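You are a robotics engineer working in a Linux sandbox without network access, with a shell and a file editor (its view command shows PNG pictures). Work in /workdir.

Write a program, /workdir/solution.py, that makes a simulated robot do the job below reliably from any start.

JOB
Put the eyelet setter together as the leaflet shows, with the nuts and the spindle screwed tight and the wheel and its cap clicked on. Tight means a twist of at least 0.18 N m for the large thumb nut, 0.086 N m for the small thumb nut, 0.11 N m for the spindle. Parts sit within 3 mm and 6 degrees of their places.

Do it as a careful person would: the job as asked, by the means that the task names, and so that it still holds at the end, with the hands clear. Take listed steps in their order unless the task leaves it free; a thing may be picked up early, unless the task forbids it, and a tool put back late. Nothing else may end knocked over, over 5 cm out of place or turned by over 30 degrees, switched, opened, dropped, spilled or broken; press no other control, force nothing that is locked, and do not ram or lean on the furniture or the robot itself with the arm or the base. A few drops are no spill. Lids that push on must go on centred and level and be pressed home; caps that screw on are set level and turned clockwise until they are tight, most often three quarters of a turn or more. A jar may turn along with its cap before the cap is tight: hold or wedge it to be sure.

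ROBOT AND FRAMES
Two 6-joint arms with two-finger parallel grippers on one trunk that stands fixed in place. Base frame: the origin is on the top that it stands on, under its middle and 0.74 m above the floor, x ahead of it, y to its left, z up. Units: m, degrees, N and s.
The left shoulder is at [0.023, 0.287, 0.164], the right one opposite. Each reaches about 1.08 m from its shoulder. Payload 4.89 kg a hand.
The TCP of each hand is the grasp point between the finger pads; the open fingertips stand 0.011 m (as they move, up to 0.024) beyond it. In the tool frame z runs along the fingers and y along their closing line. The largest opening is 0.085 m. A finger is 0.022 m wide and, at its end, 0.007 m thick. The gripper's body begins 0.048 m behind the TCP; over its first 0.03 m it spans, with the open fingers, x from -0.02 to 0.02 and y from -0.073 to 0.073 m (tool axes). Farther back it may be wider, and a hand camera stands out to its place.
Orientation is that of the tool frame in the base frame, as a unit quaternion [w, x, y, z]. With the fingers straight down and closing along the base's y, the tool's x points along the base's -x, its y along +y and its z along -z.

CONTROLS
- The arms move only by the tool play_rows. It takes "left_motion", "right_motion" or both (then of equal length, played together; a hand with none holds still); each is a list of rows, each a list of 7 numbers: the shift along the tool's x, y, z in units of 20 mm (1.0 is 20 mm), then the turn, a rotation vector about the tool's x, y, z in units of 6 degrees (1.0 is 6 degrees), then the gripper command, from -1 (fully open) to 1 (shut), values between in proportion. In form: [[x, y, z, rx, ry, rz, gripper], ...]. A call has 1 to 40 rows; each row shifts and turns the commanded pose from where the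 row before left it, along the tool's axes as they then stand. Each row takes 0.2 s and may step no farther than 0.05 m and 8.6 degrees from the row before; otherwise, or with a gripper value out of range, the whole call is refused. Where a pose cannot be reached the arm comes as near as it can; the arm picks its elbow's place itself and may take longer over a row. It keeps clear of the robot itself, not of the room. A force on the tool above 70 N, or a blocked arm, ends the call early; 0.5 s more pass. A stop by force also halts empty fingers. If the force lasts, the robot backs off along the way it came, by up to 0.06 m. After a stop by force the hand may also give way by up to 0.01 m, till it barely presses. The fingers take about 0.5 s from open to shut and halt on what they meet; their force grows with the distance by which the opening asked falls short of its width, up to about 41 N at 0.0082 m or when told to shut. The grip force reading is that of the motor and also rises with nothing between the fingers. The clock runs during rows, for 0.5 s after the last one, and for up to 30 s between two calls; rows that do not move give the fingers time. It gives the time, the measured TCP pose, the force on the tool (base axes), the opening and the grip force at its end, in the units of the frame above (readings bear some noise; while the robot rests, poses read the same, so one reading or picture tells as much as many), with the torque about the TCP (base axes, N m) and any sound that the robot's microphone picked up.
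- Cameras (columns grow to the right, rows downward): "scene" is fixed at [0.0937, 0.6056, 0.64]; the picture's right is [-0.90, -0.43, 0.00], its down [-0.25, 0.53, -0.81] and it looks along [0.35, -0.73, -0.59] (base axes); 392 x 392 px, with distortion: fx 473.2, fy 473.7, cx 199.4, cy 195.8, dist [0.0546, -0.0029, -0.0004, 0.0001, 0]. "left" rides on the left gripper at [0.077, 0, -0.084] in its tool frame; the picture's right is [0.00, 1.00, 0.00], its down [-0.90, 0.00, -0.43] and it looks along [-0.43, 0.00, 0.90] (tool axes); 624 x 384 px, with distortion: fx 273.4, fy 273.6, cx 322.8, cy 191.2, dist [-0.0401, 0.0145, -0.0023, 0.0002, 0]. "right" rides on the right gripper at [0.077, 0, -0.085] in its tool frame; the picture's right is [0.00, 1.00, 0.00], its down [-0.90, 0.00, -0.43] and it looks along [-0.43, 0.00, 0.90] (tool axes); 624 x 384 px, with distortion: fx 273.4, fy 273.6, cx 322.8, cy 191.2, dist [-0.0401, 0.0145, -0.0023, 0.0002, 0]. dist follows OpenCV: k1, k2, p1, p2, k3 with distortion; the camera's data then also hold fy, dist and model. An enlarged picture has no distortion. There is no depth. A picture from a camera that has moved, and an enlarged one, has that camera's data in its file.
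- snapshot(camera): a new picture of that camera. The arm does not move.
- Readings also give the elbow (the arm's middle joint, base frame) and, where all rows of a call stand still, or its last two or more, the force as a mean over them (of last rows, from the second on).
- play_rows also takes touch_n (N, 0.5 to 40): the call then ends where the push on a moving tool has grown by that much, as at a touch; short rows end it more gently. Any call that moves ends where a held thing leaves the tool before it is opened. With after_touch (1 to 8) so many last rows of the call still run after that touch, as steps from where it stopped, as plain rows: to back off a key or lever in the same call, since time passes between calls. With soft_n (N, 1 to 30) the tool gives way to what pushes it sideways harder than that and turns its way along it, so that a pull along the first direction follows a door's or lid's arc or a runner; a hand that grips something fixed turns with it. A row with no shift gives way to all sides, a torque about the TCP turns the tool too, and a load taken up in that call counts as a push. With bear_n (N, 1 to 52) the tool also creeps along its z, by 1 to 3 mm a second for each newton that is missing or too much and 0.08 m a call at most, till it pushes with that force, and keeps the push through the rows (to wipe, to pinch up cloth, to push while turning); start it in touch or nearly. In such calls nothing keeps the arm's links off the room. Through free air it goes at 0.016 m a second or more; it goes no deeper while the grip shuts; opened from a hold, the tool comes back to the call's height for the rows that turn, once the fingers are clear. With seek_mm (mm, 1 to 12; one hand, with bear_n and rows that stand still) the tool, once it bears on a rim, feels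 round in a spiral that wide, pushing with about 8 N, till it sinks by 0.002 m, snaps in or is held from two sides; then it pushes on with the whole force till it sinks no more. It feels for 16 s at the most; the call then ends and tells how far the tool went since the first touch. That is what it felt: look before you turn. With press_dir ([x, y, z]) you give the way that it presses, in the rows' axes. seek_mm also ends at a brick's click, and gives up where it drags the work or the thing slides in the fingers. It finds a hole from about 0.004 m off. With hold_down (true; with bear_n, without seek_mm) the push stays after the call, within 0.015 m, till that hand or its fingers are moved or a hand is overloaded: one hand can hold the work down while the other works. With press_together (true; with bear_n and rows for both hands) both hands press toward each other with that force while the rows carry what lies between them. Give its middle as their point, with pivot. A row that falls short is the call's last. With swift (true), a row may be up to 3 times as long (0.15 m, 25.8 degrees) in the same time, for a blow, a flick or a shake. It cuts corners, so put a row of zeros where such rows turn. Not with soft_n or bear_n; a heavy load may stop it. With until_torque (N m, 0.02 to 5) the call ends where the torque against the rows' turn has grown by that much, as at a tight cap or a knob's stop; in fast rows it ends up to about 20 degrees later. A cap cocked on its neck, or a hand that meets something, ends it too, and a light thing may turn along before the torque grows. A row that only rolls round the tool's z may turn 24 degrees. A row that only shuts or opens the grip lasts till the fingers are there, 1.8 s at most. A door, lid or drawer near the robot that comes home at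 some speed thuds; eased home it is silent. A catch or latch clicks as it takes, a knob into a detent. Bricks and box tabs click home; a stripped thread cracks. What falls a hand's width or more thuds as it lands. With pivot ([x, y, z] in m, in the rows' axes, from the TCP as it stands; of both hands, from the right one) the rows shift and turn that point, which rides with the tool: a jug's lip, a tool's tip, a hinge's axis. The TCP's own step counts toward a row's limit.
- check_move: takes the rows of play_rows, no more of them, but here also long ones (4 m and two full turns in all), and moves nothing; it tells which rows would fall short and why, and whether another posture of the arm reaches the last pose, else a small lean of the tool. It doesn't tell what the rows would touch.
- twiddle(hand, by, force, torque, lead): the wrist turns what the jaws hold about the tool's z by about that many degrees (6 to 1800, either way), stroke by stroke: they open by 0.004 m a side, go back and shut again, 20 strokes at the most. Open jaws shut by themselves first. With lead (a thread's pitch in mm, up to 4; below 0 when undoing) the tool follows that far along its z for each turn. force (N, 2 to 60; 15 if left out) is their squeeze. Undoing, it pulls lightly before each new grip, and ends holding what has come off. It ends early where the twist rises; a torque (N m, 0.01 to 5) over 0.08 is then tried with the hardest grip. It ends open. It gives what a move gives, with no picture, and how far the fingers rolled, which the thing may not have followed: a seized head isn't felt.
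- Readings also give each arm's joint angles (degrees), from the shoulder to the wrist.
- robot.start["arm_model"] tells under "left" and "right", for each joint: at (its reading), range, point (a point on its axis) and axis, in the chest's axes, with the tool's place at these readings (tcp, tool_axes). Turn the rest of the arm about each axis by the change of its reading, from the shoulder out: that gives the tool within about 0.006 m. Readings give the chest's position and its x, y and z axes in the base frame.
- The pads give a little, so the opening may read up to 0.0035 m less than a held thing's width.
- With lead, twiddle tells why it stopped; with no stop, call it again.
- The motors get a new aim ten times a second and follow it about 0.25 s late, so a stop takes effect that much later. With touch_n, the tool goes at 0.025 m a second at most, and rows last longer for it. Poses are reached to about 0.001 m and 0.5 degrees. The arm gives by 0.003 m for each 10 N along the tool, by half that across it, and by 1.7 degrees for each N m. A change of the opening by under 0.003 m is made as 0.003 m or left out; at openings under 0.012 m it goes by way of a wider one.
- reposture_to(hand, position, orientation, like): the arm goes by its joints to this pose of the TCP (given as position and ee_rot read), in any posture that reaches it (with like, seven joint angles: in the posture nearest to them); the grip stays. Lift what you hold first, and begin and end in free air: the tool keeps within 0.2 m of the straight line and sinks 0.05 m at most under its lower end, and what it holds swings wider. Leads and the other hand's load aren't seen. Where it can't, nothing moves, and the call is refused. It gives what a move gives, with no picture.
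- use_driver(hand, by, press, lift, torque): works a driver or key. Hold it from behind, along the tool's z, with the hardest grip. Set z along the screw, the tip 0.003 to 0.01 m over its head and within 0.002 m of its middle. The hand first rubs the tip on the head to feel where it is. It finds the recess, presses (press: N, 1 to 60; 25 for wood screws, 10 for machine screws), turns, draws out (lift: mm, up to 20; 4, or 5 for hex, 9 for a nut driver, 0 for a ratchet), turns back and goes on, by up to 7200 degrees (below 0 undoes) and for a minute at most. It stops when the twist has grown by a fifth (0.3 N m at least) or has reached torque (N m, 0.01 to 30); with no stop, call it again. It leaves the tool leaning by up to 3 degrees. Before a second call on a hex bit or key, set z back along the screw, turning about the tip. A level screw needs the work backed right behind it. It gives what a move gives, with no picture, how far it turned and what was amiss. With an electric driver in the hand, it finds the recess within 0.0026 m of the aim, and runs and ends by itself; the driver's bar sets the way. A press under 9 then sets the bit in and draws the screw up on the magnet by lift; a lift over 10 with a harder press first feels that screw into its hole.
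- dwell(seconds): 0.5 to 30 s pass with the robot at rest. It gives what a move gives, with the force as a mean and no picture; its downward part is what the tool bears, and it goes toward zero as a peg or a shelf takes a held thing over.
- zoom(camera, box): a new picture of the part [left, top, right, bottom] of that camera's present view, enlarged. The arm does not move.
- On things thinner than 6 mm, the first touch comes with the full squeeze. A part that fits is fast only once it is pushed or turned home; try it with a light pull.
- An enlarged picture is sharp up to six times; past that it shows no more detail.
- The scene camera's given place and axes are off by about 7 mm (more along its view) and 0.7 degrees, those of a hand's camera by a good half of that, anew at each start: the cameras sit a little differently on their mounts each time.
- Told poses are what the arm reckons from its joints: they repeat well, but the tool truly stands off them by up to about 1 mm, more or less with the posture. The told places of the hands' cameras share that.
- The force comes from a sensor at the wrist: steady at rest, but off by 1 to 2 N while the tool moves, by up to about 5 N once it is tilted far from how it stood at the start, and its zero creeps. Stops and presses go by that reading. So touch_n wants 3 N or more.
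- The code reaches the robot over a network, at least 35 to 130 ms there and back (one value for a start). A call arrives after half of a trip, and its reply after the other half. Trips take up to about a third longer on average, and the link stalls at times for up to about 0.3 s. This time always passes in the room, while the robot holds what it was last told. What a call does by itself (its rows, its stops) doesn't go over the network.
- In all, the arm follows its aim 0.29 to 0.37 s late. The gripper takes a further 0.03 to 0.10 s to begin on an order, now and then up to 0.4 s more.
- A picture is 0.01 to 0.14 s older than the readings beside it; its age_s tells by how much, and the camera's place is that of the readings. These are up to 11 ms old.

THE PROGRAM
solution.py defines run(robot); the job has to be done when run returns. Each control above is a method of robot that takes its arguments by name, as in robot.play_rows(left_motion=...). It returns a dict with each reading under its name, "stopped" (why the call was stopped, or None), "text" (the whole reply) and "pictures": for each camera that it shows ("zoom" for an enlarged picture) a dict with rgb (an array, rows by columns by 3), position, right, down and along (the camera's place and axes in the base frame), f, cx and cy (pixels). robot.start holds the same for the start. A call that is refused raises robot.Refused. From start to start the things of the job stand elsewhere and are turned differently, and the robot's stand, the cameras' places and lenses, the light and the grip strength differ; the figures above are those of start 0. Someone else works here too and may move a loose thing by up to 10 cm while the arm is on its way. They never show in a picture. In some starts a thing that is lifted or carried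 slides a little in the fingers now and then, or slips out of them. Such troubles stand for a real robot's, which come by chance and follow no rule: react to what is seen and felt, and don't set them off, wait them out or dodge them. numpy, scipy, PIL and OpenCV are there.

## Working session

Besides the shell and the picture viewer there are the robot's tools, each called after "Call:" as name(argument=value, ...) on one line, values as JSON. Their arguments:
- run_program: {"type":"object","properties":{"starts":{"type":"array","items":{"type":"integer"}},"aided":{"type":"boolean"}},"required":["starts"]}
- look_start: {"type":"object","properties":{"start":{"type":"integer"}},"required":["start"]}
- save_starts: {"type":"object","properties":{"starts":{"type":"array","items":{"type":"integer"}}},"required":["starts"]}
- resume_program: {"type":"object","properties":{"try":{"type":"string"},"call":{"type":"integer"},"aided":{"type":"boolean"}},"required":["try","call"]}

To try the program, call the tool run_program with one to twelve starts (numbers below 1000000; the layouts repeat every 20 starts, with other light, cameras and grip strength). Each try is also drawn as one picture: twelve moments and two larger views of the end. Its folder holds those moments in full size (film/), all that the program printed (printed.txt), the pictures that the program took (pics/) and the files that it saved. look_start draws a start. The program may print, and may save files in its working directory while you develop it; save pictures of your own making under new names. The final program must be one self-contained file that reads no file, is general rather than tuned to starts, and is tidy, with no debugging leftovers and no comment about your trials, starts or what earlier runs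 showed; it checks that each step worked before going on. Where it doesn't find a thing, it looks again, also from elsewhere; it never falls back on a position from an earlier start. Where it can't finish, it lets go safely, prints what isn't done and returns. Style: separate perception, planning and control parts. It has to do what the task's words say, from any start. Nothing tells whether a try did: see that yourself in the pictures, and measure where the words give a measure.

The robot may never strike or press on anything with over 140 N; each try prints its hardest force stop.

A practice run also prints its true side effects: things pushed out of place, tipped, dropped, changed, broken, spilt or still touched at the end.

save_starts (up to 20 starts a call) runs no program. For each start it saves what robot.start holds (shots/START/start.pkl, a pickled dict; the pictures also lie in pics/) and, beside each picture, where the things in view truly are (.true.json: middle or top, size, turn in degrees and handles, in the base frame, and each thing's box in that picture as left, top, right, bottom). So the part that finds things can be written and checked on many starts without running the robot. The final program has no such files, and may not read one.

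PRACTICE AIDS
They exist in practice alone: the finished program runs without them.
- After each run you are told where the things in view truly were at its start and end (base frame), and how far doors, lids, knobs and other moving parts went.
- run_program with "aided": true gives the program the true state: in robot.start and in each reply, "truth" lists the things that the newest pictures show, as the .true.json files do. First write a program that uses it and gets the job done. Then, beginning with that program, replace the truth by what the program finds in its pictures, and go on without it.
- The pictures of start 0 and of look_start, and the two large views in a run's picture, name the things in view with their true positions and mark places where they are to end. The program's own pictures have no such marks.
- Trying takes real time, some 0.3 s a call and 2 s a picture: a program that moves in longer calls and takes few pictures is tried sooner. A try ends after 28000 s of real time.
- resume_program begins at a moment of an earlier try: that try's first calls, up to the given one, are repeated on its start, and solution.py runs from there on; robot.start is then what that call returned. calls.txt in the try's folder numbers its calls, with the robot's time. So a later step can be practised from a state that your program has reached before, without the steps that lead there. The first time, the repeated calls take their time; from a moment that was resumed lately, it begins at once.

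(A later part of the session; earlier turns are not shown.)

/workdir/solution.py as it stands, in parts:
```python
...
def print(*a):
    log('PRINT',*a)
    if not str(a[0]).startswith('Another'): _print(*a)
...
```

View /workdir/runs/033_start55/film.png

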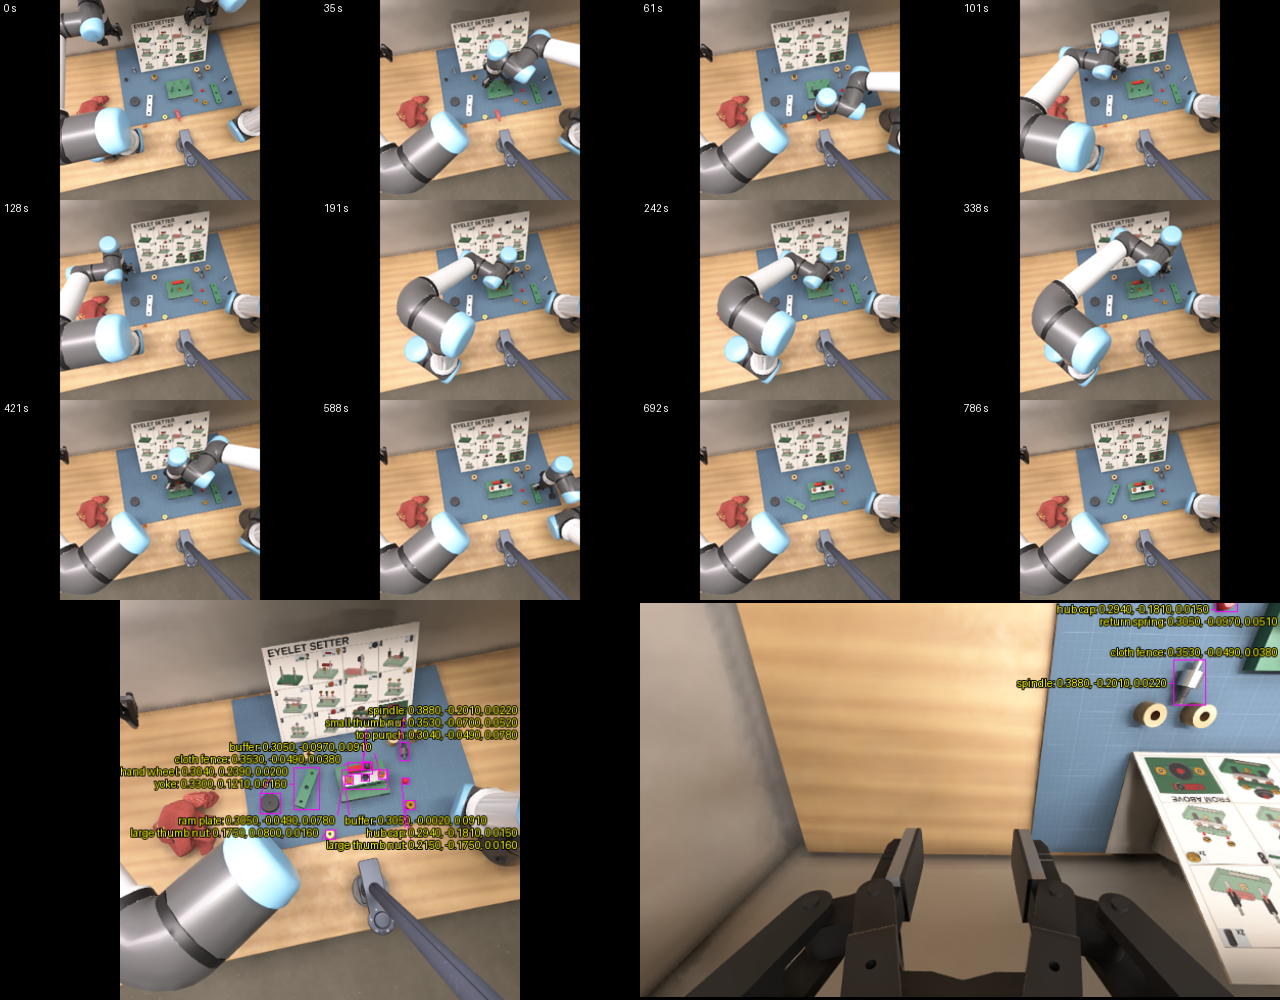

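View /workdir/pics/m1.png

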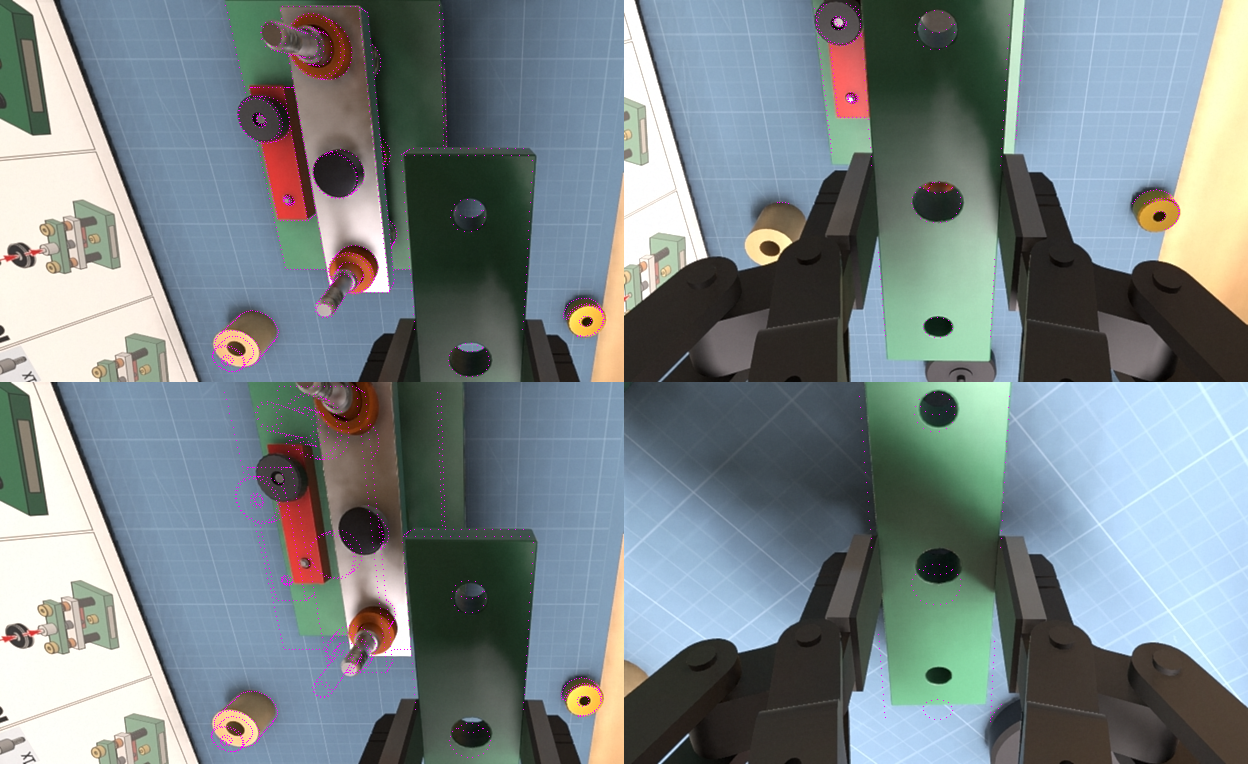

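```bash
cd /workdir && cat > /tmp/p.py <<'EE'
def run(robot):
    import numpy as np
    def show(tag,r):
        print(tag, r['right_position'], r['right_force'], r['right_wrist_torque'], r['right_finger_gap'])
        for t in r.get('truth',[]):
            if t.get('name') in ('yoke','ram plate','cloth fence','base') or 'base' in str(t.get('name')): print('   ',{k:v for k,v in t.items() if k not in('box','size')})
    show('start',robot.start)
    r=robot.snapshot(camera='right'); show('snap',r)
    r=robot.zoom(camera='right',box=[200,20,450,300])
    r=robot.snapshot(camera='scene'); show('scene',r)
    for i in range(8):
        r=robot.play_rows(right_motion=[[0,0,-0.15,0,0,0,1],[0,0,0,0,0,0,1],[0,0,0,0,0,0,1]])
        print(i, r['right_position'], r['right_force'], r['right_wrist_torque'], r.get('heard'))
    r=robot.snapshot(camera='right'); show('snap',r)
EE
cp /tmp/p.py solution.py; grep -n -A6 "CHECKPOINT 9" runs/03[23]_start{42,52,57,63}/log.txt 2>/dev/null | grep feel; for s in 52 57 63; do grep -A9 "CHECKPOINT 9" runs/033_start$s/log.txt | tail -5 | cut -c1-170; done
```

```text
runs/032_start42/log.txt-140-[490 740]   feel False r [ -75.2 -307.7   26. ] aim[-0.6 -0.2 -0. ] roll85 F[-0.4  0.5  0.5] T[-0.05 -0.03  0.03] gap45.2/0.0
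runs/032_start42/log.txt-144-[500 756]   feel True r [-11.5   0.  123. ] aim[-0.5  0.2  0. ] roll46 F[-0.6  0.2 -2.1] T[0.01 0.   0.06] gap34.0/41.3
runs/033_start52/log.txt-126-[349 546]   feel False r [ -68.5 -215.1   25.7] aim[-0.7  0.1  0.2] roll-6 F[-0.1  0.1  1.2] T[-0.04 -0.01  0.  ] gap43.2/0.2
runs/033_start52/log.txt-130-[359 559]   feel True r [-12.1   0.3 136.9] aim[0.  0.2 0. ] roll51 F[-0.7  0.1 -1.2] T[-0.02 -0.08  0.02] gap33.9/44.4
runs/033_start57/log.txt-121-[331 506]   feel False r [ -86.3 -213.9   25.7] aim[ 0.1  0.1 -0.2] roll-82 F[0.  0.6 0.6] T[-0.07  0.01  0.02] gap43.6/0.0
runs/033_start57/log.txt-125-[341 519]   feel True r [-11.3  -0.4 136.2] aim[-0.7  0.4  0. ] roll55 F[ 1.8  1.8 -4.1] T[-0.08 -0.03  0.06] gap34.0/37.0
runs/033_start63/log.txt-172-[375 597]   feel False r [ -69.6 -214.3   26.4] aim[-0.5 -0.3 -0.2] roll-4 F[ 0.3  0.  -0.4] T[ 0.    0.05 -0.01] gap43.2/0.1
runs/033_start63/log.txt-176-[385 609]   feel True r [-11.7  -0.7 149.8] aim[-0.3  0.7  0. ] roll55 F[ 0.9  0.3 -2.7] T[-0.06  0.1   0.  ] gap33.9/39.9
[356 554]  inhand 0.83 was 0.81 prior off [0.16 0.   0.02]
[359 559]   feel True r [-12.1   0.3 136.9] aim[0.  0.2 0. ] roll51 F[-0.7  0.1 -1.2] T[-0.02 -0.08  0.02] gap33.9/44.4
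[360 561]   nudge r [-12.1   0.4 136.9] aim[ 0.   0.1 -2.4] roll51 F[-0.8 -0.3  4.2] T[ 0.15 -0.02  0.07] gap33.9/44.3
[361 562]   nudge r [-12.2   0.3 136.9] aim[0.1 0.2 0. ] roll51 F[-0.3  0.7 -2.1] T[-0.12 -0.06  0.  ] gap33.9/44.8
[362 563]   feel True r [-12.1   0.5 136.5] aim[0. 0. 0.] roll51 F[ 0.3  1.5 -2.2] T[-0.09 -0.06 -0.03] gap33.9/44.5
[338 514]  inhand 0.78 was 0.78 prior off [-0.16  0.33 -0.04]
[341 519]   feel True r [-11.3  -0.4 136.2] aim[-0.7  0.4  0. ] roll55 F[ 1.8  1.8 -4.1] T[-0.08 -0.03  0.06] gap34.0/37.0
[342 521]   nudge r [-11.4  -0.5 135. ] aim[-0.6  0.5 -1.2] roll55 F[ 2.9  1.1 -3. ] T[-0.07 -0.1   0.06] gap34.0/37.2
[343 522]   nudge r [-11.5   0.5 136.7] aim[-0.1 -0.4 -0.5] roll55 F[ 1.2  0.6 -3.7] T[-0.12 -0.05  0.09] gap34.0/36.9
[344 523]   feel True r [-11.5   0.5 136.7] aim[-0.1 -0.4  0. ] roll55 F[ 0.3  0.5 -2.4] T[-0.15 -0.05  0.04] gap34.0/36.7
[382 604]  inhand 0.8 was 0.84 prior off [ 0.23 -0.73 -0.03]
[385 609]   feel True r [-11.7  -0.7 149.8] aim[-0.3  0.7  0. ] roll55 F[ 0.9  0.3 -2.7] T[-0.06  0.1   0.  ] gap33.9/39.9
[386 611]   nudge r [-11.7  -0.7 149.8] aim[-0.3  0.7 -2.4] roll55 F[ 0.3 -0.1  3.6] T[-0.31  0.14 -0.06] gap33.9/39.9
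[388 613]   nudge r [-10.6  -0.3 152.4] aim[-0.5  0.3 -0.6] roll55 F[ 1.  -0.5 -4.3] T[ 0.05  0.15 -0.02] gap33.9/39.7
[389 615]   feel True r [-10.6  -0.4 149.9] aim[-0.5  0.4  0. ] roll55 F[ 0.  -0.5 -2.2] T[-0.11  0.02 -0.02] gap33.9/40.1
```

Call:
resume_program(try="033_start55", call=401, aided=true)

```text
start 55: the program crashed; ended at 606 s after 1 calls; force stops 0; side effects: press yoke is still touched; picture: runs/034_start55/film.png
truly, at the start (base frame, m): lower die middle [0.43, 0.095, 0.037], turned -90.0 degrees; cloth fence middle [0.17, 0.002, 0.016], turned -173.0 degrees; return spring middle [0.503, 0.212, 0.029], turned -53.0 degrees; buffer middle [0.147, 0.204, 0.011], turned -93.0 degrees; return spring middle [0.337, -0.33, 0.029], turned 136.0 degrees; buffer middle [0.24, -0.129, 0.015], turned 60.0 degrees; ram plate middle [0.263, 0.157, 0.016], turned -14.0 degrees; top punch middle [0.242, -0.331, 0.028], turned -152.0 degrees; yoke middle [0.26, -0.255, 0.016], turned 3.0 degrees; large thumb nut middle [0.175, 0.08, 0.016], turned -26.0 degrees; large thumb nut middle [0.215, -0.175, 0.016], turned 90.0 degrees; small thumb nut middle [0.456, 0.271, 0.016], turned 31.0 degrees; spindle middle [0.39, -0.191, 0.022], turned -11.0 degrees; hand wheel middle [0.304, 0.239, 0.02], turned 170.0 degrees; hub cap middle [0.294, -0.181, 0.015], turned -86.0 degrees; leaflet middle [0.584, -0.04, 0.142], turned -90.0 degrees
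truly, at the end (base frame, m): lower die middle [0.318, -0.04, 0.031], turned -105.0 degrees; cloth fence middle [0.366, -0.04, 0.038], turned -90.0 degrees; return spring middle [0.318, -0.088, 0.051], turned -78.0 degrees; ram plate middle [0.318, -0.039, 0.078], turned -90.0 degrees; yoke middle [0.318, -0.04, 0.123], turned 90.0 degrees; large thumb nut middle [0.175, 0.08, 0.016], turned -26.0 degrees; large thumb nut middle [0.215, -0.175, 0.016], turned 90.0 degrees; small thumb nut middle [0.366, -0.06, 0.052], turned -77.0 degrees; hand wheel middle [0.304, 0.239, 0.02], turned 170.0 degrees; hub cap middle [0.294, -0.181, 0.015], turned -86.0 degrees; setter base middle [0.33, -0.04, 0.071], turned -90.0 degrees; blue project board middle [0.42, -0.04, 0.019], turned -90.0 degrees; leaflet middle [0.584, -0.04, 0.142], turned -90.0 degrees
start [0.3178, -0.0394, 0.1449] [1.1, 0.0, -3.6] [0.06, 0.08, 0.06] 0.034
    {'name': 'cloth fence', 'centre': [0.366, -0.04, 0.038], 'yaw': -90.0, 'tilt': 0, 'foot_top_z': [0.031, 0.045]}
    {'name': 'ram plate', 'centre': [0.318, -0.039, 0.078], 'yaw': -90.0, 'tilt': 0, 'foot_top_z': [0.071, 0.085]}
    {'name': 'yoke', 'centre': [0.318, -0.04, 0.123], 'yaw': 90.0, 'tilt': 4, 'foot_top_z': [0.111, 0.135]}
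    {'name': 'setter base', 'centre': [0.33, -0.04, 0.071], 'yaw': -90.0, 'tilt': 0, 'foot_top_z': [0.009, 0.133]}
Traceback (most recent call last):
  File "solution.py", line 8, in run
    r=robot.snapshot(camera='right'); show('snap',r)
                                      ~~~~^^^^^^^^^^
  File "solution.py", line 4, in show
    print(tag, r['right_position'], r['right_force'], r['right_wrist_torque'], r['right_finger_gap'])
               ~^^^^^^^^^^^^^^^^^^
KeyError: 'right_position'
```

```bash
cd /workdir && for s in 52 57 63; do echo == $s; awk '/CHECKPOINT 9/{f=1} /CHECKPOINT 10/{f=0} f' runs/033_start$s/log.txt | tail -n +6 | cut -c1-150 | head -24; done
cat > /tmp/p.py <<'EE'
def run(robot):
    def yoke(r):
        return [(t['centre'],t['tilt'],t['foot_top_z']) for t in r.get('truth',[]) if t['name']=='yoke']
    for i in range(30):
        r=robot.play_rows(right_motion=[[0,0,0.05 if i>8 else 0.075,0,0,0,1],[0,0,0,0,0,0,1],[0,0,0,0,0,0,1]])
        if i>7: print(i, r['right_position'], r['right_force'], r['right_wrist_torque'], yoke(r))
EE
cp /tmp/p.py solution.py
```

```text
== 52
[356 554]  inhand 0.83 was 0.81 prior off [0.16 0.   0.02]
[359 559]   feel True r [-12.1   0.3 136.9] aim[0.  0.2 0. ] roll51 F[-0.7  0.1 -1.2] T[-0.02 -0.08  0.02] gap33.9/44.4
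[360 561]   nudge r [-12.1   0.4 136.9] aim[ 0.   0.1 -2.4] roll51 F[-0.8 -0.3  4.2] T[ 0.15 -0.02  0.07] gap33.9/44.3
[361 562]   nudge r [-12.2   0.3 136.9] aim[0.1 0.2 0. ] roll51 F[-0.3  0.7 -2.1] T[-0.12 -0.06  0.  ] gap33.9/44.8
[362 563]   feel True r [-12.1   0.5 136.5] aim[0. 0. 0.] roll51 F[ 0.3  1.5 -2.2] T[-0.09 -0.06 -0.03] gap33.9/44.5
[363 565]   nudge r [-12.2   0.3 132.7] aim[ 0.2  0.2 -0.2] roll51 F[ 0.   0.6 -2.7] T[-0.08 -0.01  0.01] gap33.9/45.5
[364 566]   nudge r [-12.    0.4 135.1] aim[-0.   0.1 -0.4] roll51 F[ 0.   0.4 -2.8] T[-0.04 -0.03 -0.01] gap33.9/44.3
[365 569]   feel False r [-12.    0.6 122.7] aim[ 0.1 -0.1 -2. ] roll51 F[-1.2 -0.2  4. ] T[-0.14 -0.04 -0.05] gap33.9/45.2
[370 573]  setter 0.68 moved [0.4 0.2] 0.02
[370 573]  examine (array([-0.1, -0.4, -0. ]), 0.62)
== 57
[338 514]  inhand 0.78 was 0.78 prior off [-0.16  0.33 -0.04]
[341 519]   feel True r [-11.3  -0.4 136.2] aim[-0.7  0.4  0. ] roll55 F[ 1.8  1.8 -4.1] T[-0.08 -0.03  0.06] gap34.0/37.0
[342 521]   nudge r [-11.4  -0.5 135. ] aim[-0.6  0.5 -1.2] roll55 F[ 2.9  1.1 -3. ] T[-0.07 -0.1   0.06] gap34.0/37.2
[343 522]   nudge r [-11.5   0.5 136.7] aim[-0.1 -0.4 -0.5] roll55 F[ 1.2  0.6 -3.7] T[-0.12 -0.05  0.09] gap34.0/36.9
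[344 523]   feel True r [-11.5   0.5 136.7] aim[-0.1 -0.4  0. ] roll55 F[ 0.3  0.5 -2.4] T[-0.15 -0.05  0.04] gap34.0/36.7
[345 525]   nudge r [-11.3   0.3 134.3] aim[-0.3 -0.2 -0. ] roll55 F[ 1.3  0.  -4.4] T[-0.01  0.03  0.07] gap34.0/37.0
[346 526]   nudge r [-11.6   0.5 136.1] aim[ 0.2 -0.5  0.2] roll55 F[ 0.4  0.3 -3.9] T[-0.02  0.02  0.03] gap34.0/36.9
[347 529]   feel False r [-11.1   0.3 122.8] aim[-0.3 -0.2 -1.5] roll55 F[-0.2  0.  -0.8] T[0.09 0.02 0.07] gap34.0/36.8
[352 532]  setter 0.68 moved [0.32 0.3 ] 0.04
[352 532]  examine (array([-0.3,  0.1,  0. ]), 0.7)
== 63
[382 604]  inhand 0.8 was 0.84 prior off [ 0.23 -0.73 -0.03]
[385 609]   feel True r [-11.7  -0.7 149.8] aim[-0.3  0.7  0. ] roll55 F[ 0.9  0.3 -2.7] T[-0.06  0.1   0.  ] gap33.9/39.9
[386 611]   nudge r [-11.7  -0.7 149.8] aim[-0.3  0.7 -2.4] roll55 F[ 0.3 -0.1  3.6] T[-0.31  0.14 -0.06] gap33.9/39.9
[388 613]   nudge r [-10.6  -0.3 152.4] aim[-0.5  0.3 -0.6] roll55 F[ 1.  -0.5 -4.3] T[ 0.05  0.15 -0.02] gap33.9/39.7
[389 615]   feel True r [-10.6  -0.4 149.9] aim[-0.5  0.4  0. ] roll55 F[ 0.  -0.5 -2.2] T[-0.11  0.02 -0.02] gap33.9/40.1
[390 617]   nudge r [-10.6  -0.3 149.9] aim[-0.5  0.3 -2.4] roll55 F[-0.8 -0.6  4.3] T[-0.29  0.06 -0.08] gap33.9/39.2
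[391 618]   nudge r [-10.7  -0.4 149.9] aim[-0.6  0.3  0. ] roll55 F[ 0.2 -0.3 -3.4] T[-0.02  0.04 -0.02] gap33.9/39.7
[392 620]   feel True r [-10.7  -0.4 149.9] aim[-0.6  0.3  0. ] roll55 F[ 0.9 -0.1 -2.9] T[-0.01  0.08  0.  ] gap33.9/39.5
[393 621]   nudge r [-10.7  -0.3 149.9] aim[-0.6  0.2 -2.4] roll55 F[-0.4 -0.4  3.9] T[-0.3   0.1  -0.07] gap33.9/39.7
[395 624]   nudge r [-11.3   0.3 152.2] aim[-0.7  0.6 -0.3] roll55 F[ 0.6 -0.3 -3.9] T[ 0.04  0.09 -0.03] gap33.9/40.1
[396 627]   feel True r [-11.4   0.6 136.8] aim[-0.6  0.3  0. ] roll55 F[ 0.9  0.7 -2.6] T[0.   0.11 0.01] gap33.9/39.5
[397 628]   nudge r [-11.4   0.6 136.8] aim[-0.6  0.3 -2.4] roll55 F[-0.6 -0.2  5.1] T[-0.32  0.17 -0.1 ] gap33.9/39.8
[398 630]   nudge r [-11.5   0.6 136.8] aim[-0.5  0.3  0. ] roll55 F[ 1.   0.2 -2.6] T[-0.01  0.12  0.01] gap33.9/39.5
[399 631]   feel True r [-11.5   0.6 136.8] aim[-0.5  0.3  0. ] roll55 F[ 0.5 -0.6 -1.7] T[0.12 0.09 0.01] gap33.9/39.5
[400 633]   nudge r [-11.5   0.6 136.7] aim[-0.5  0.3 -3.9] roll55 F[-1.  -1.1  6.9] T[-0.11  0.13  0.02] gap33.9/39.7
[401 635]   nudge r [-11.9   0.6 136.8] aim[-0.3  0.1  0. ] roll55 F[ 0.4 -0.4 -2.7] T[0.06 0.08 0.01] gap33.9/39.9
[402 636]   feel True r [-11.8   0.6 136.7] aim[-0.4  0.1  0. ] roll55 F[ 1.   0.  -2.7] T[-0.01  0.09  0.01] gap33.9/39.5
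[403 637]   nudge r [-11.7   1.  132.7] aim[-0.5 -0.3  0. ] roll55 F[ 0.9  1.9 -4.6] T[-0.02  0.14 -0.01] gap33.9/40.4
[404 639]   nudge r [-11.9   0.9 135. ] aim[-0.3  0.1 -0.3] roll55 F[ 0.6  0.  -4.1] T[ 0.02  0.1  -0.01] gap33.9/39.6
[405 641]   feel False r [-11.6   1.1 122.6] aim[-0.6 -0.1 -1.9] roll55 F[ 0.3 -1.6  2.8] T[ 0.11  0.09 -0.01] gap33.9/39.7
[410 646]  setter 0.72 moved [0.64 0.24] 0.2
[410 646]  examine (array([-0. , -0.4, -0. ]), 0.72)
```

Call:
resume_program(try="033_start55", call=400, aided=true)

```text
start 55: the program ran to its end; ended at 640 s after 30 calls; force stops 0; side effects: press yoke is still touched; picture: runs/035_start55/film.png
truly, at the start (base frame, m): lower die middle [0.43, 0.095, 0.037], turned -90.0 degrees; cloth fence middle [0.17, 0.002, 0.016], turned -173.0 degrees; return spring middle [0.503, 0.212, 0.029], turned -53.0 degrees; buffer middle [0.147, 0.204, 0.011], turned -93.0 degrees; return spring middle [0.337, -0.33, 0.029], turned 136.0 degrees; buffer middle [0.24, -0.129, 0.015], turned 60.0 degrees; ram plate middle [0.263, 0.157, 0.016], turned -14.0 degrees; top punch middle [0.242, -0.331, 0.028], turned -152.0 degrees; yoke middle [0.26, -0.255, 0.016], turned 3.0 degrees; large thumb nut middle [0.175, 0.08, 0.016], turned -26.0 degrees; large thumb nut middle [0.215, -0.175, 0.016], turned 90.0 degrees; small thumb nut middle [0.456, 0.271, 0.016], turned 31.0 degrees; spindle middle [0.39, -0.191, 0.022], turned -11.0 degrees; hand wheel middle [0.304, 0.239, 0.02], turned 170.0 degrees; hub cap middle [0.294, -0.181, 0.015], turned -86.0 degrees; leaflet middle [0.584, -0.04, 0.142], turned -90.0 degrees
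truly, at the end (base frame, m): lower die middle [0.318, -0.04, 0.031], turned -105.0 degrees; cloth fence middle [0.366, -0.039, 0.038], turned -90.0 degrees; return spring middle [0.318, -0.088, 0.051], turned -78.0 degrees; ram plate middle [0.319, -0.039, 0.078], turned -90.0 degrees; yoke middle [0.318, -0.04, 0.123], turned 90.0 degrees; large thumb nut middle [0.175, 0.08, 0.016], turned -26.0 degrees; large thumb nut middle [0.215, -0.175, 0.016], turned 90.0 degrees; small thumb nut middle [0.366, -0.06, 0.052], turned -77.0 degrees; hand wheel middle [0.304, 0.239, 0.02], turned 170.0 degrees; hub cap middle [0.294, -0.181, 0.015], turned -86.0 degrees; setter base middle [0.33, -0.04, 0.071], turned -90.0 degrees; blue project board middle [0.42, -0.04, 0.019], turned -90.0 degrees; leaflet middle [0.584, -0.04, 0.142], turned -90.0 degrees
8 [0.3178, -0.0398, 0.1491] [0.6, -0.3, -4.7] [0.04, 0.06, 0.01] [([0.318, -0.04, 0.13], 0, [0.123, 0.137])]
9 [0.3179, -0.0399, 0.1479] [1.0, 0.2, -3.9] [-0.02, 0.13, 0.02] [([0.318, -0.04, 0.129], 0, [0.122, 0.136])]
10 [0.3178, -0.04, 0.1466] [0.4, -0.2, -3.7] [0.05, 0.03, 0.03] [([0.318, -0.04, 0.128], 0, [0.121, 0.135])]
11 [0.3177, -0.0398, 0.1458] [1.2, -0.1, -2.6] [-0.04, 0.16, 0.0] [([0.318, -0.04, 0.127], 0, [0.119, 0.134])]
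12 [0.3177, -0.0398, 0.1457] [0.9, 0.6, -0.2] [-0.14, 0.13, 0.01] [([0.318, -0.04, 0.127], 0, [0.119, 0.134])]
13 [0.3177, -0.0397, 0.1455] [1.0, 0.8, 2.5] [-0.22, 0.17, 0.0] [([0.318, -0.04, 0.126], 1, [0.119, 0.134])]
14 [0.3177, -0.0397, 0.1455] [0.9, 0.7, 2.8] [-0.22, 0.14, 0.0] [([0.318, -0.04, 0.126], 1, [0.119, 0.134])]
15 [0.3178, -0.0397, 0.1445] [3.2, -0.6, 4.1] [-0.3, 0.1, 0.1] [([0.318, -0.04, 0.126], 2, [0.117, 0.135])]
16 [0.3179, -0.0397, 0.1438] [0.4, 0.5, 4.7] [-0.3, 0.11, 0.0] [([0.318, -0.04, 0.125], 3, [0.115, 0.135])]
17 [0.3178, -0.0393, 0.1427] [2.9, -0.7, 4.6] [-0.28, 0.15, 0.07] [([0.318, -0.04, 0.124], 4, [0.113, 0.135])]
18 [0.3179, -0.0392, 0.1422] [-0.2, -0.8, 6.2] [-0.25, 0.16, 0.04] [([0.318, -0.04, 0.123], 4, [0.112, 0.135])]
19 [0.3179, -0.0392, 0.1422] [-0.5, -1.2, 7.3] [-0.27, 0.2, 0.04] [([0.318, -0.04, 0.123], 4, [0.112, 0.135])]
20 [0.3179, -0.0392, 0.1422] [-1.0, -1.6, 9.9] [-0.3, 0.22, 0.06] [([0.318, -0.04, 0.123], 4, [0.112, 0.135])]
21 [0.3179, -0.0392, 0.1422] [-1.8, -2.2, 12.6] [-0.29, 0.22, 0.03] [([0.318, -0.04, 0.123], 4, [0.112, 0.135])]
22 [0.3179, -0.0392, 0.1422] [-2.4, -2.8, 15.1] [-0.28, 0.22, 0.02] [([0.318, -0.04, 0.123], 4, [0.112, 0.135])]
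23 [0.3179, -0.0393, 0.1422] [-2.8, -3.6, 17.5] [-0.23, 0.25, 0.02] [([0.318, -0.04, 0.123], 4, [0.112, 0.135])]
24 [0.3179, -0.0393, 0.1422] [-3.6, -4.2, 20.1] [-0.23, 0.25, 0.01] [([0.318, -0.04, 0.123], 4, [0.112, 0.135])]
25 [0.3181, -0.0394, 0.142] [-1.3, -5.5, 22.3] [-0.24, 0.2, 0.06] [([0.318, -0.04, 0.123], 4, [0.111, 0.135])]
26 [0.3181, -0.0394, 0.142] [-4.7, -5.1, 24.9] [-0.25, 0.23, 0.03] [([0.318, -0.04, 0.123], 4, [0.111, 0.135])]
27 [0.3181, -0.0394, 0.142] [-2.6, -6.6, 27.1] [-0.21, 0.17, 0.03] [([0.318, -0.04, 0.123], 4, [0.111, 0.135])]
28 [0.3181, -0.0393, 0.142] [-2.9, -7.0, 29.7] [-0.22, 0.16, 0.05] [([0.318, -0.04, 0.123], 4, [0.111, 0.135])]
29 [0.3182, -0.0394, 0.1418] [-3.3, -7.6, 31.7] [-0.16, 0.2, 0.07] [([0.318, -0.04, 0.123], 4, [0.111, 0.135])]
```

```bash
cd /workdir
for s in 52 57 63 55 62; do echo == $s; awk '/CHECKPOINT/{if(n)printf "%s:%d ",n,c; n=$5" "$6; c=0} /nudge/{c++} END{print n":"c}' runs/033_start$s/log.txt; done; awk '/CHECKPOINT 8/{f=1} /CHECKPOINT 9/{f=0} f' runs/033_start63/log.txt | cut -c1-140 | grep -v "^.*PRINT" | head -64
```

```text
== 52
cloth fence:0 lower die:0 small thumb:0 return spring:0 return spring:4 ram plate:0 buffer :0 buffer :0 top punch:0 yoke :4 large thumb:0 large thumb:0 spindle :0 hand wheel:20 hub cap:8
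== 57
cloth fence:0 lower die:0 small thumb:0 return spring:2 return spring:0 ram plate:0 buffer :2 buffer :0 top punch:0 yoke :4 large thumb:4 large thumb:0 spindle :0 hand wheel:8 hub cap:7
== 63
cloth fence:0 lower die:0 small thumb:0 return spring:2 return spring:0 ram plate:0 buffer :0 buffer :0 top punch:37 yoke :12 large thumb:0 large thumb:0 spindle :0 hand wheel:21 hub cap:20
== 55
cloth fence:2 lower die:0 small thumb:0 return spring:4 return spring:4 ram plate:0 buffer :6 buffer :0 top punch:0 yoke :31
== 62
cloth fence:0 lower die:0 small thumb:0 return spring:0
[277 452] CHECKPOINT 8 top punch
[280 456]  close top punch 0.65 [ 308.2 -319.3    8.9] t0.2 y0 moved [-0.44  0.39 -0.  ]
[284 461]   feel False r [ -72.7 -278.2   52.2] aim[-0.1 -0.4 -0.2] roll-7 F[ 0.6 -0.5 -0.1] T[0.06 0.1  0.  ] gap28.2/0.0
[287 464]  picked r [ -72.8 -278.2   97.8] aim[ 0.  -0.3  0.2] roll-7 F[ 1.  -0.3 -1. ] T[ 0.03  0.15 -0.03] gap19.5/39.5 lean 0.23
[289 468]  setter 0.65 moved [-0.05  0.07] -0.03
[291 469]  inhand 0.68 was 0.67 prior off [-0.17 -0.64  0.  ]
[294 476]   feel True r [-11.5   0.2 104.9] aim[-0.2  0.   0. ] roll-5 F[ 1.1 -0.3  0.6] T[0.05 0.17 0.01] gap19.5/39.9
[295 478]   nudge r [-11.4   0.2 104.9] aim[-0.3  0.  -2.4] roll-5 F[ 0.3 -1.2  5.2] T[0.04 0.21 0.01] gap19.5/39.7
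[296 480]   nudge r [-11.4   0.3 104.9] aim[-0.3 -0.1  0. ] roll-5 F[ 0.7  0.1 -0.2] T[0.   0.12 0.  ] gap19.5/39.3
[297 481]   feel True r [-11.4   0.3 104.9] aim[-0.3 -0.1  0. ] roll-5 F[ 0.7 -0.1  0.8] T[0.04 0.13 0.  ] gap19.5/39.9
[298 483]   nudge r [-11.3   0.3 104.9] aim[-0.4 -0.1 -4. ] roll-5 F[-0.8 -2.2 10.4] T[0.05 0.24 0.01] gap19.5/39.8
[299 484]   nudge r [-12.2  -0.  104.9] aim[ 0.3 -0.1  0. ] roll-5 F[1.  0.5 0.2] T[0.01 0.11 0.  ] gap19.5/39.8
[300 486]   feel True r [-12.1  -0.  104.9] aim[ 0.2 -0.1  0. ] roll-5 F[ 0.9 -0.1  0.8] T[0.06 0.13 0.  ] gap19.5/39.9
[301 488]   nudge r [-12.   -0.  104.9] aim[ 0.1 -0.1 -4. ] roll-5 F[-0.8 -2.1 10. ] T[0.05 0.23 0.02] gap19.5/39.2
[302 489]   nudge r [-12.    0.1 104.9] aim[-0.2 -0.5  0. ] roll-5 F[ 0.5 -0.2  0.3] T[0.03 0.11 0.  ] gap19.5/39.9
[303 491]   feel True r [-12.    0.1 104.9] aim[-0.2 -0.5  0. ] roll-5 F[1.3 0.  0.9] T[0.04 0.15 0.  ] gap19.5/39.9
[304 493]   nudge r [-12.    0.1 104.9] aim[-0.2 -0.5 -4. ] roll-5 F[-0.4 -2.2 10.4] T[0.06 0.26 0.01] gap19.5/39.5
[305 494]   nudge r [-12.4  -0.4 104.9] aim[ 0.1 -0.3  0. ] roll-5 F[ 1.7  2.6 -0.1] T[0.06 0.11 0.  ] gap19.5/39.9
[306 496]   feel True r [-12.3  -0.3 104.9] aim[-0.  -0.4  0. ] roll-5 F[1.  0.3 0.9] T[0.03 0.14 0.  ] gap19.5/39.8
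[307 498]   nudge r [-12.2  -0.3 104.9] aim[-0.1 -0.4 -4. ] roll-5 F[-0.7 -1.8 10.4] T[0.02 0.24 0.  ] gap19.5/40.0
[308 499]   nudge r [-13.1  -0.4 104.8] aim[ 0.5 -0.5  0.1] roll-5 F[2.1 1.4 0.3] T[ 0.05  0.1  -0.01] gap19.5/39.6
[309 501]   feel True r [-13.   -0.4 104.8] aim[ 0.4 -0.5  0. ] roll-5 F[0.6 0.9 0.8] T[0.02 0.09 0.  ] gap19.5/39.4
[310 502]   nudge r [-12.8  -0.4 104.8] aim[ 0.2 -0.5 -4. ] roll-5 F[-1.6  1.4 10.3] T[ 0.    0.26 -0.01] gap19.5/39.8
[311 504]   nudge r [-13.3  -0.4 104.8] aim[ 0.4 -0.3  0. ] roll-5 F[2.4 2.  0.3] T[0.05 0.07 0.  ] gap19.5/39.9
[312 506]   feel True r [-13.2  -0.3 104.8] aim[ 0.3 -0.4  0. ] roll-5 F[1.  0.5 0.5] T[ 0.03  0.1  -0.01] gap19.5/39.6
[313 507]   nudge r [-13.   -0.3 104.8] aim[ 0.1 -0.4 -4. ] roll-5 F[-0.9 -1.8 10.3] T[0.02 0.21 0.  ] gap19.5/39.3
[314 509]   nudge r [-13.4  -0.4 104.8] aim[ 0.2 -0.5  0. ] roll-5 F[3.1 1.4 0.2] T[0.03 0.08 0.  ] gap19.5/39.9
[315 511]   feel True r [-13.3  -0.3 104.8] aim[ 0.1 -0.6  0. ] roll-5 F[0.8 0.2 0.8] T[0.03 0.06 0.  ] gap19.5/39.8
[316 512]   nudge r [-13.2  -0.3 104.8] aim[ 0.  -0.6 -4. ] roll-5 F[-0.9 -1.6 10.4] T[-0.02  0.21  0.  ] gap19.5/39.9
[317 514]   nudge r [-13.4  -0.5 104.8] aim[-0.  -0.6  0. ] roll-5 F[ 2.3  3.6 -0.7] T[0.09 0.1  0.  ] gap19.5/39.5
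[318 516]   feel True r [-13.3  -0.4 104.8] aim[-0.1 -0.7  0. ] roll-5 F[1.3 0.7 0.8] T[0.03 0.12 0.  ] gap19.5/40.1
[319 517]   nudge r [-13.3  -0.4 104.8] aim[-0.1 -0.7 -4. ] roll-5 F[0.4 2.9 9.6] T[-0.02  0.16 -0.01] gap19.5/40.1
[320 519]   nudge r [-13.4  -0.4 104.8] aim[-0.1 -0.3  0. ] roll-5 F[ 3.3  1.7 -0.6] T[ 0.05  0.03 -0.01] gap19.5/39.4
[321 520]   feel True r [-13.3  -0.4 104.8] aim[-0.2 -0.3  0. ] roll-5 F[1.5 0.2 0.8] T[ 0.08  0.1  -0.01] gap19.5/40.0
[322 522]   nudge r [-13.4  -0.4 104.8] aim[-0.1 -0.3 -4. ] roll-5 F[ 1.6 -0.8  9.7] T[ 0.06  0.16 -0.01] gap19.5/39.9
[323 524]   nudge r [-13.3  -0.4 104.8] aim[-0.2 -0.3  0. ] roll-5 F[1.3 0.4 0. ] T[-0.03  0.14 -0.01] gap19.5/40.4
[324 526]   feel False r [-13.4  -0.4 104.8] aim[-0.1 -0.3 -5. ] roll-5 F[ 0.8 -1.1 12.5] T[ 0.    0.18 -0.01] gap19.5/39.7
[325 527]   nudge r [-13.3  -0.3 104.7] aim[ -0.2  -0.4 -10.5] roll-5 F[-1.3 -2.8 24.6] T[-0.06  0.22  0.  ] gap19.5/39.5
[326 529]   nudge r [-13.3  -0.5 104.8] aim[-0.5 -0.5  0. ] roll-5 F[ 4.4  1.5 -0.7] T[ 0.05  0.   -0.01] gap19.5/40.2
[327 530]   feel False r [-13.3  -0.4 104.7] aim[-0.5 -0.6 -4.9] roll-5 F[ 1.2 -0.4 12.3] T[-0.09  0.07 -0.01] gap19.5/40.0
[328 532]   nudge r [-13.2  -0.3 104.7] aim[ -0.6  -0.7 -10.5] roll-5 F[-0.9 -3.  24.9] T[-0.08  0.23  0.  ] gap19.5/39.5
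[329 534]   nudge r [-13.4  -0.6 104.8] aim[-0.7 -0.9 -0.1] roll-5 F[ 5.8  4.6 -1.2] T[ 0.17  0.04 -0.01] gap19.5/39.7
[330 535]   feel False r [-13.3  -0.5 104.7] aim[-0.8 -1.  -4. ] roll-5 F[1.  2.6 9.5] T[ 0.    0.1  -0.01] gap19.5/39.8
[331 537]   nudge r [-13.2  -0.5 104.7] aim[-0.9 -1.  -9.6] roll-5 F[-1.5 -0.2 22.1] T[ 0.02  0.18 -0.02] gap19.5/39.8
[332 538]   nudge r [-13.4  -0.5 104.7] aim[-1. -1.  0.] roll-5 F[ 6.2  2.4 -1.2] T[ 0.11 -0.05  0.  ] gap19.5/40.1
[333 540]   feel False r [-13.4  -0.5 104.7] aim[-1. -1. -4.] roll-5 F[5.1 0.4 8.8] T[ 0.07  0.09 -0.01] gap19.5/39.5
[334 542]   nudge r [-13.4  -0.5 104.7] aim[-1.  -1.  -9.6] roll-5 F[ 2.  -1.5 21.7] T[-0.03  0.18 -0.01] gap19.5/40.1
[335 543]   nudge r [-13.5  -0.6 104.8] aim[-0.7 -1.1 -0.1] roll-5 F[ 6.   5.  -1.8] T[ 0.12 -0.02  0.  ] gap19.5/40.1
[336 545]   feel False r [-13.4  -0.5 104.7] aim[-0.8 -1.2 -4. ] roll-5 F[1.  2.5 9.5] T[ 0.01  0.1  -0.01] gap19.5/39.6
[337 546]   nudge r [-13.2  -0.5 104.7] aim[-1.  -1.2 -9.6] roll-5 F[-1.2 -0.1 22.3] T[-0.01  0.24 -0.01] gap19.5/39.9
[338 548]   nudge r [-13.5  -0.7 104.8] aim[-1.  -0.9 -0.1] roll-5 F[ 5.4  5.1 -1.2] T[ 0.14 -0.03  0.  ] gap19.5/39.7
[339 549]   feel False r [-13.5  -0.6 104.7] aim[-1. -1. -4.] roll-5 F[4.2 3.9 8.6] T[ 0.06  0.12 -0.01] gap19.5/39.3
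[340 551]   nudge r [-13.5  -0.6 104.7] aim[-1.  -1.  -9.6] roll-5 F[ 0.7  1.5 21.6] T[ 0.    0.13 -0.01] gap19.5/39.7
[341 552]   nudge r [-13.6  -0.6 104.7] aim[-0.9 -0.8  0. ] roll-5 F[ 7.3  2.5 -1. ] T[ 0.09  0.04 -0.01] gap19.5/40.2
[342 554]   feel False r [-13.5  -0.6 104.7] aim[-1.  -0.8 -4. ] roll-5 F[4.9 0.5 9. ] T[ 0.06  0.06 -0.01] gap19.5/39.6
[343 556]   nudge r [-13.5  -0.6 104.7] aim[-1.  -0.8 -9.6] roll-5 F[ 2.1 -1.8 21.7] T[0.01 0.17 0.  ] gap19.5/39.9
[344 557]   nudge r [-13.6  -0.7 104.8] aim[-0.7 -0.9 -0.1] roll-5 F[ 6.2  5.  -1.1] T[ 0.15 -0.01 -0.01] gap19.5/39.7
[345 559]   feel False r [-13.5  -0.7 104.7] aim[-0.8 -0.9 -4. ] roll-5 F[4.  3.8 8.7] T[0.03 0.1  0.  ] gap19.5/39.9
[346 560]   nudge r [-13.5  -0.6 104.7] aim[-0.8 -1.  -9.6] roll-5 F[ 1.2  1.2 21.5] T[0.02 0.2  0.  ] gap19.5/39.6
[347 562]   nudge r [-13.6  -0.7 104.7] aim[-0.7 -0.9  0. ] roll-5 F[ 5.8  5.  -1.2] T[ 0.17 -0.05 -0.01] gap19.5/39.9
[348 563]   feel False r [-13.6  -0.7 104.7] aim[-0.7 -0.9 -4. ] roll-5 F[3.8 3.7 9. ] T[0.05 0.09 0.  ] gap19.5/39.6
[349 565]   nudge r [-13.5  -0.7 104.6] aim[ -0.8  -0.9 -11.1] roll-5 F[ 0.1  0.5 26.4] T[-0.02  0.2  -0.02] gap19.5/39.8
[349 565] SETBACK the top punch doesn't go into its place
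[354 571]  setter 0.57 moved [-0.26 -0.18] 0.15
```

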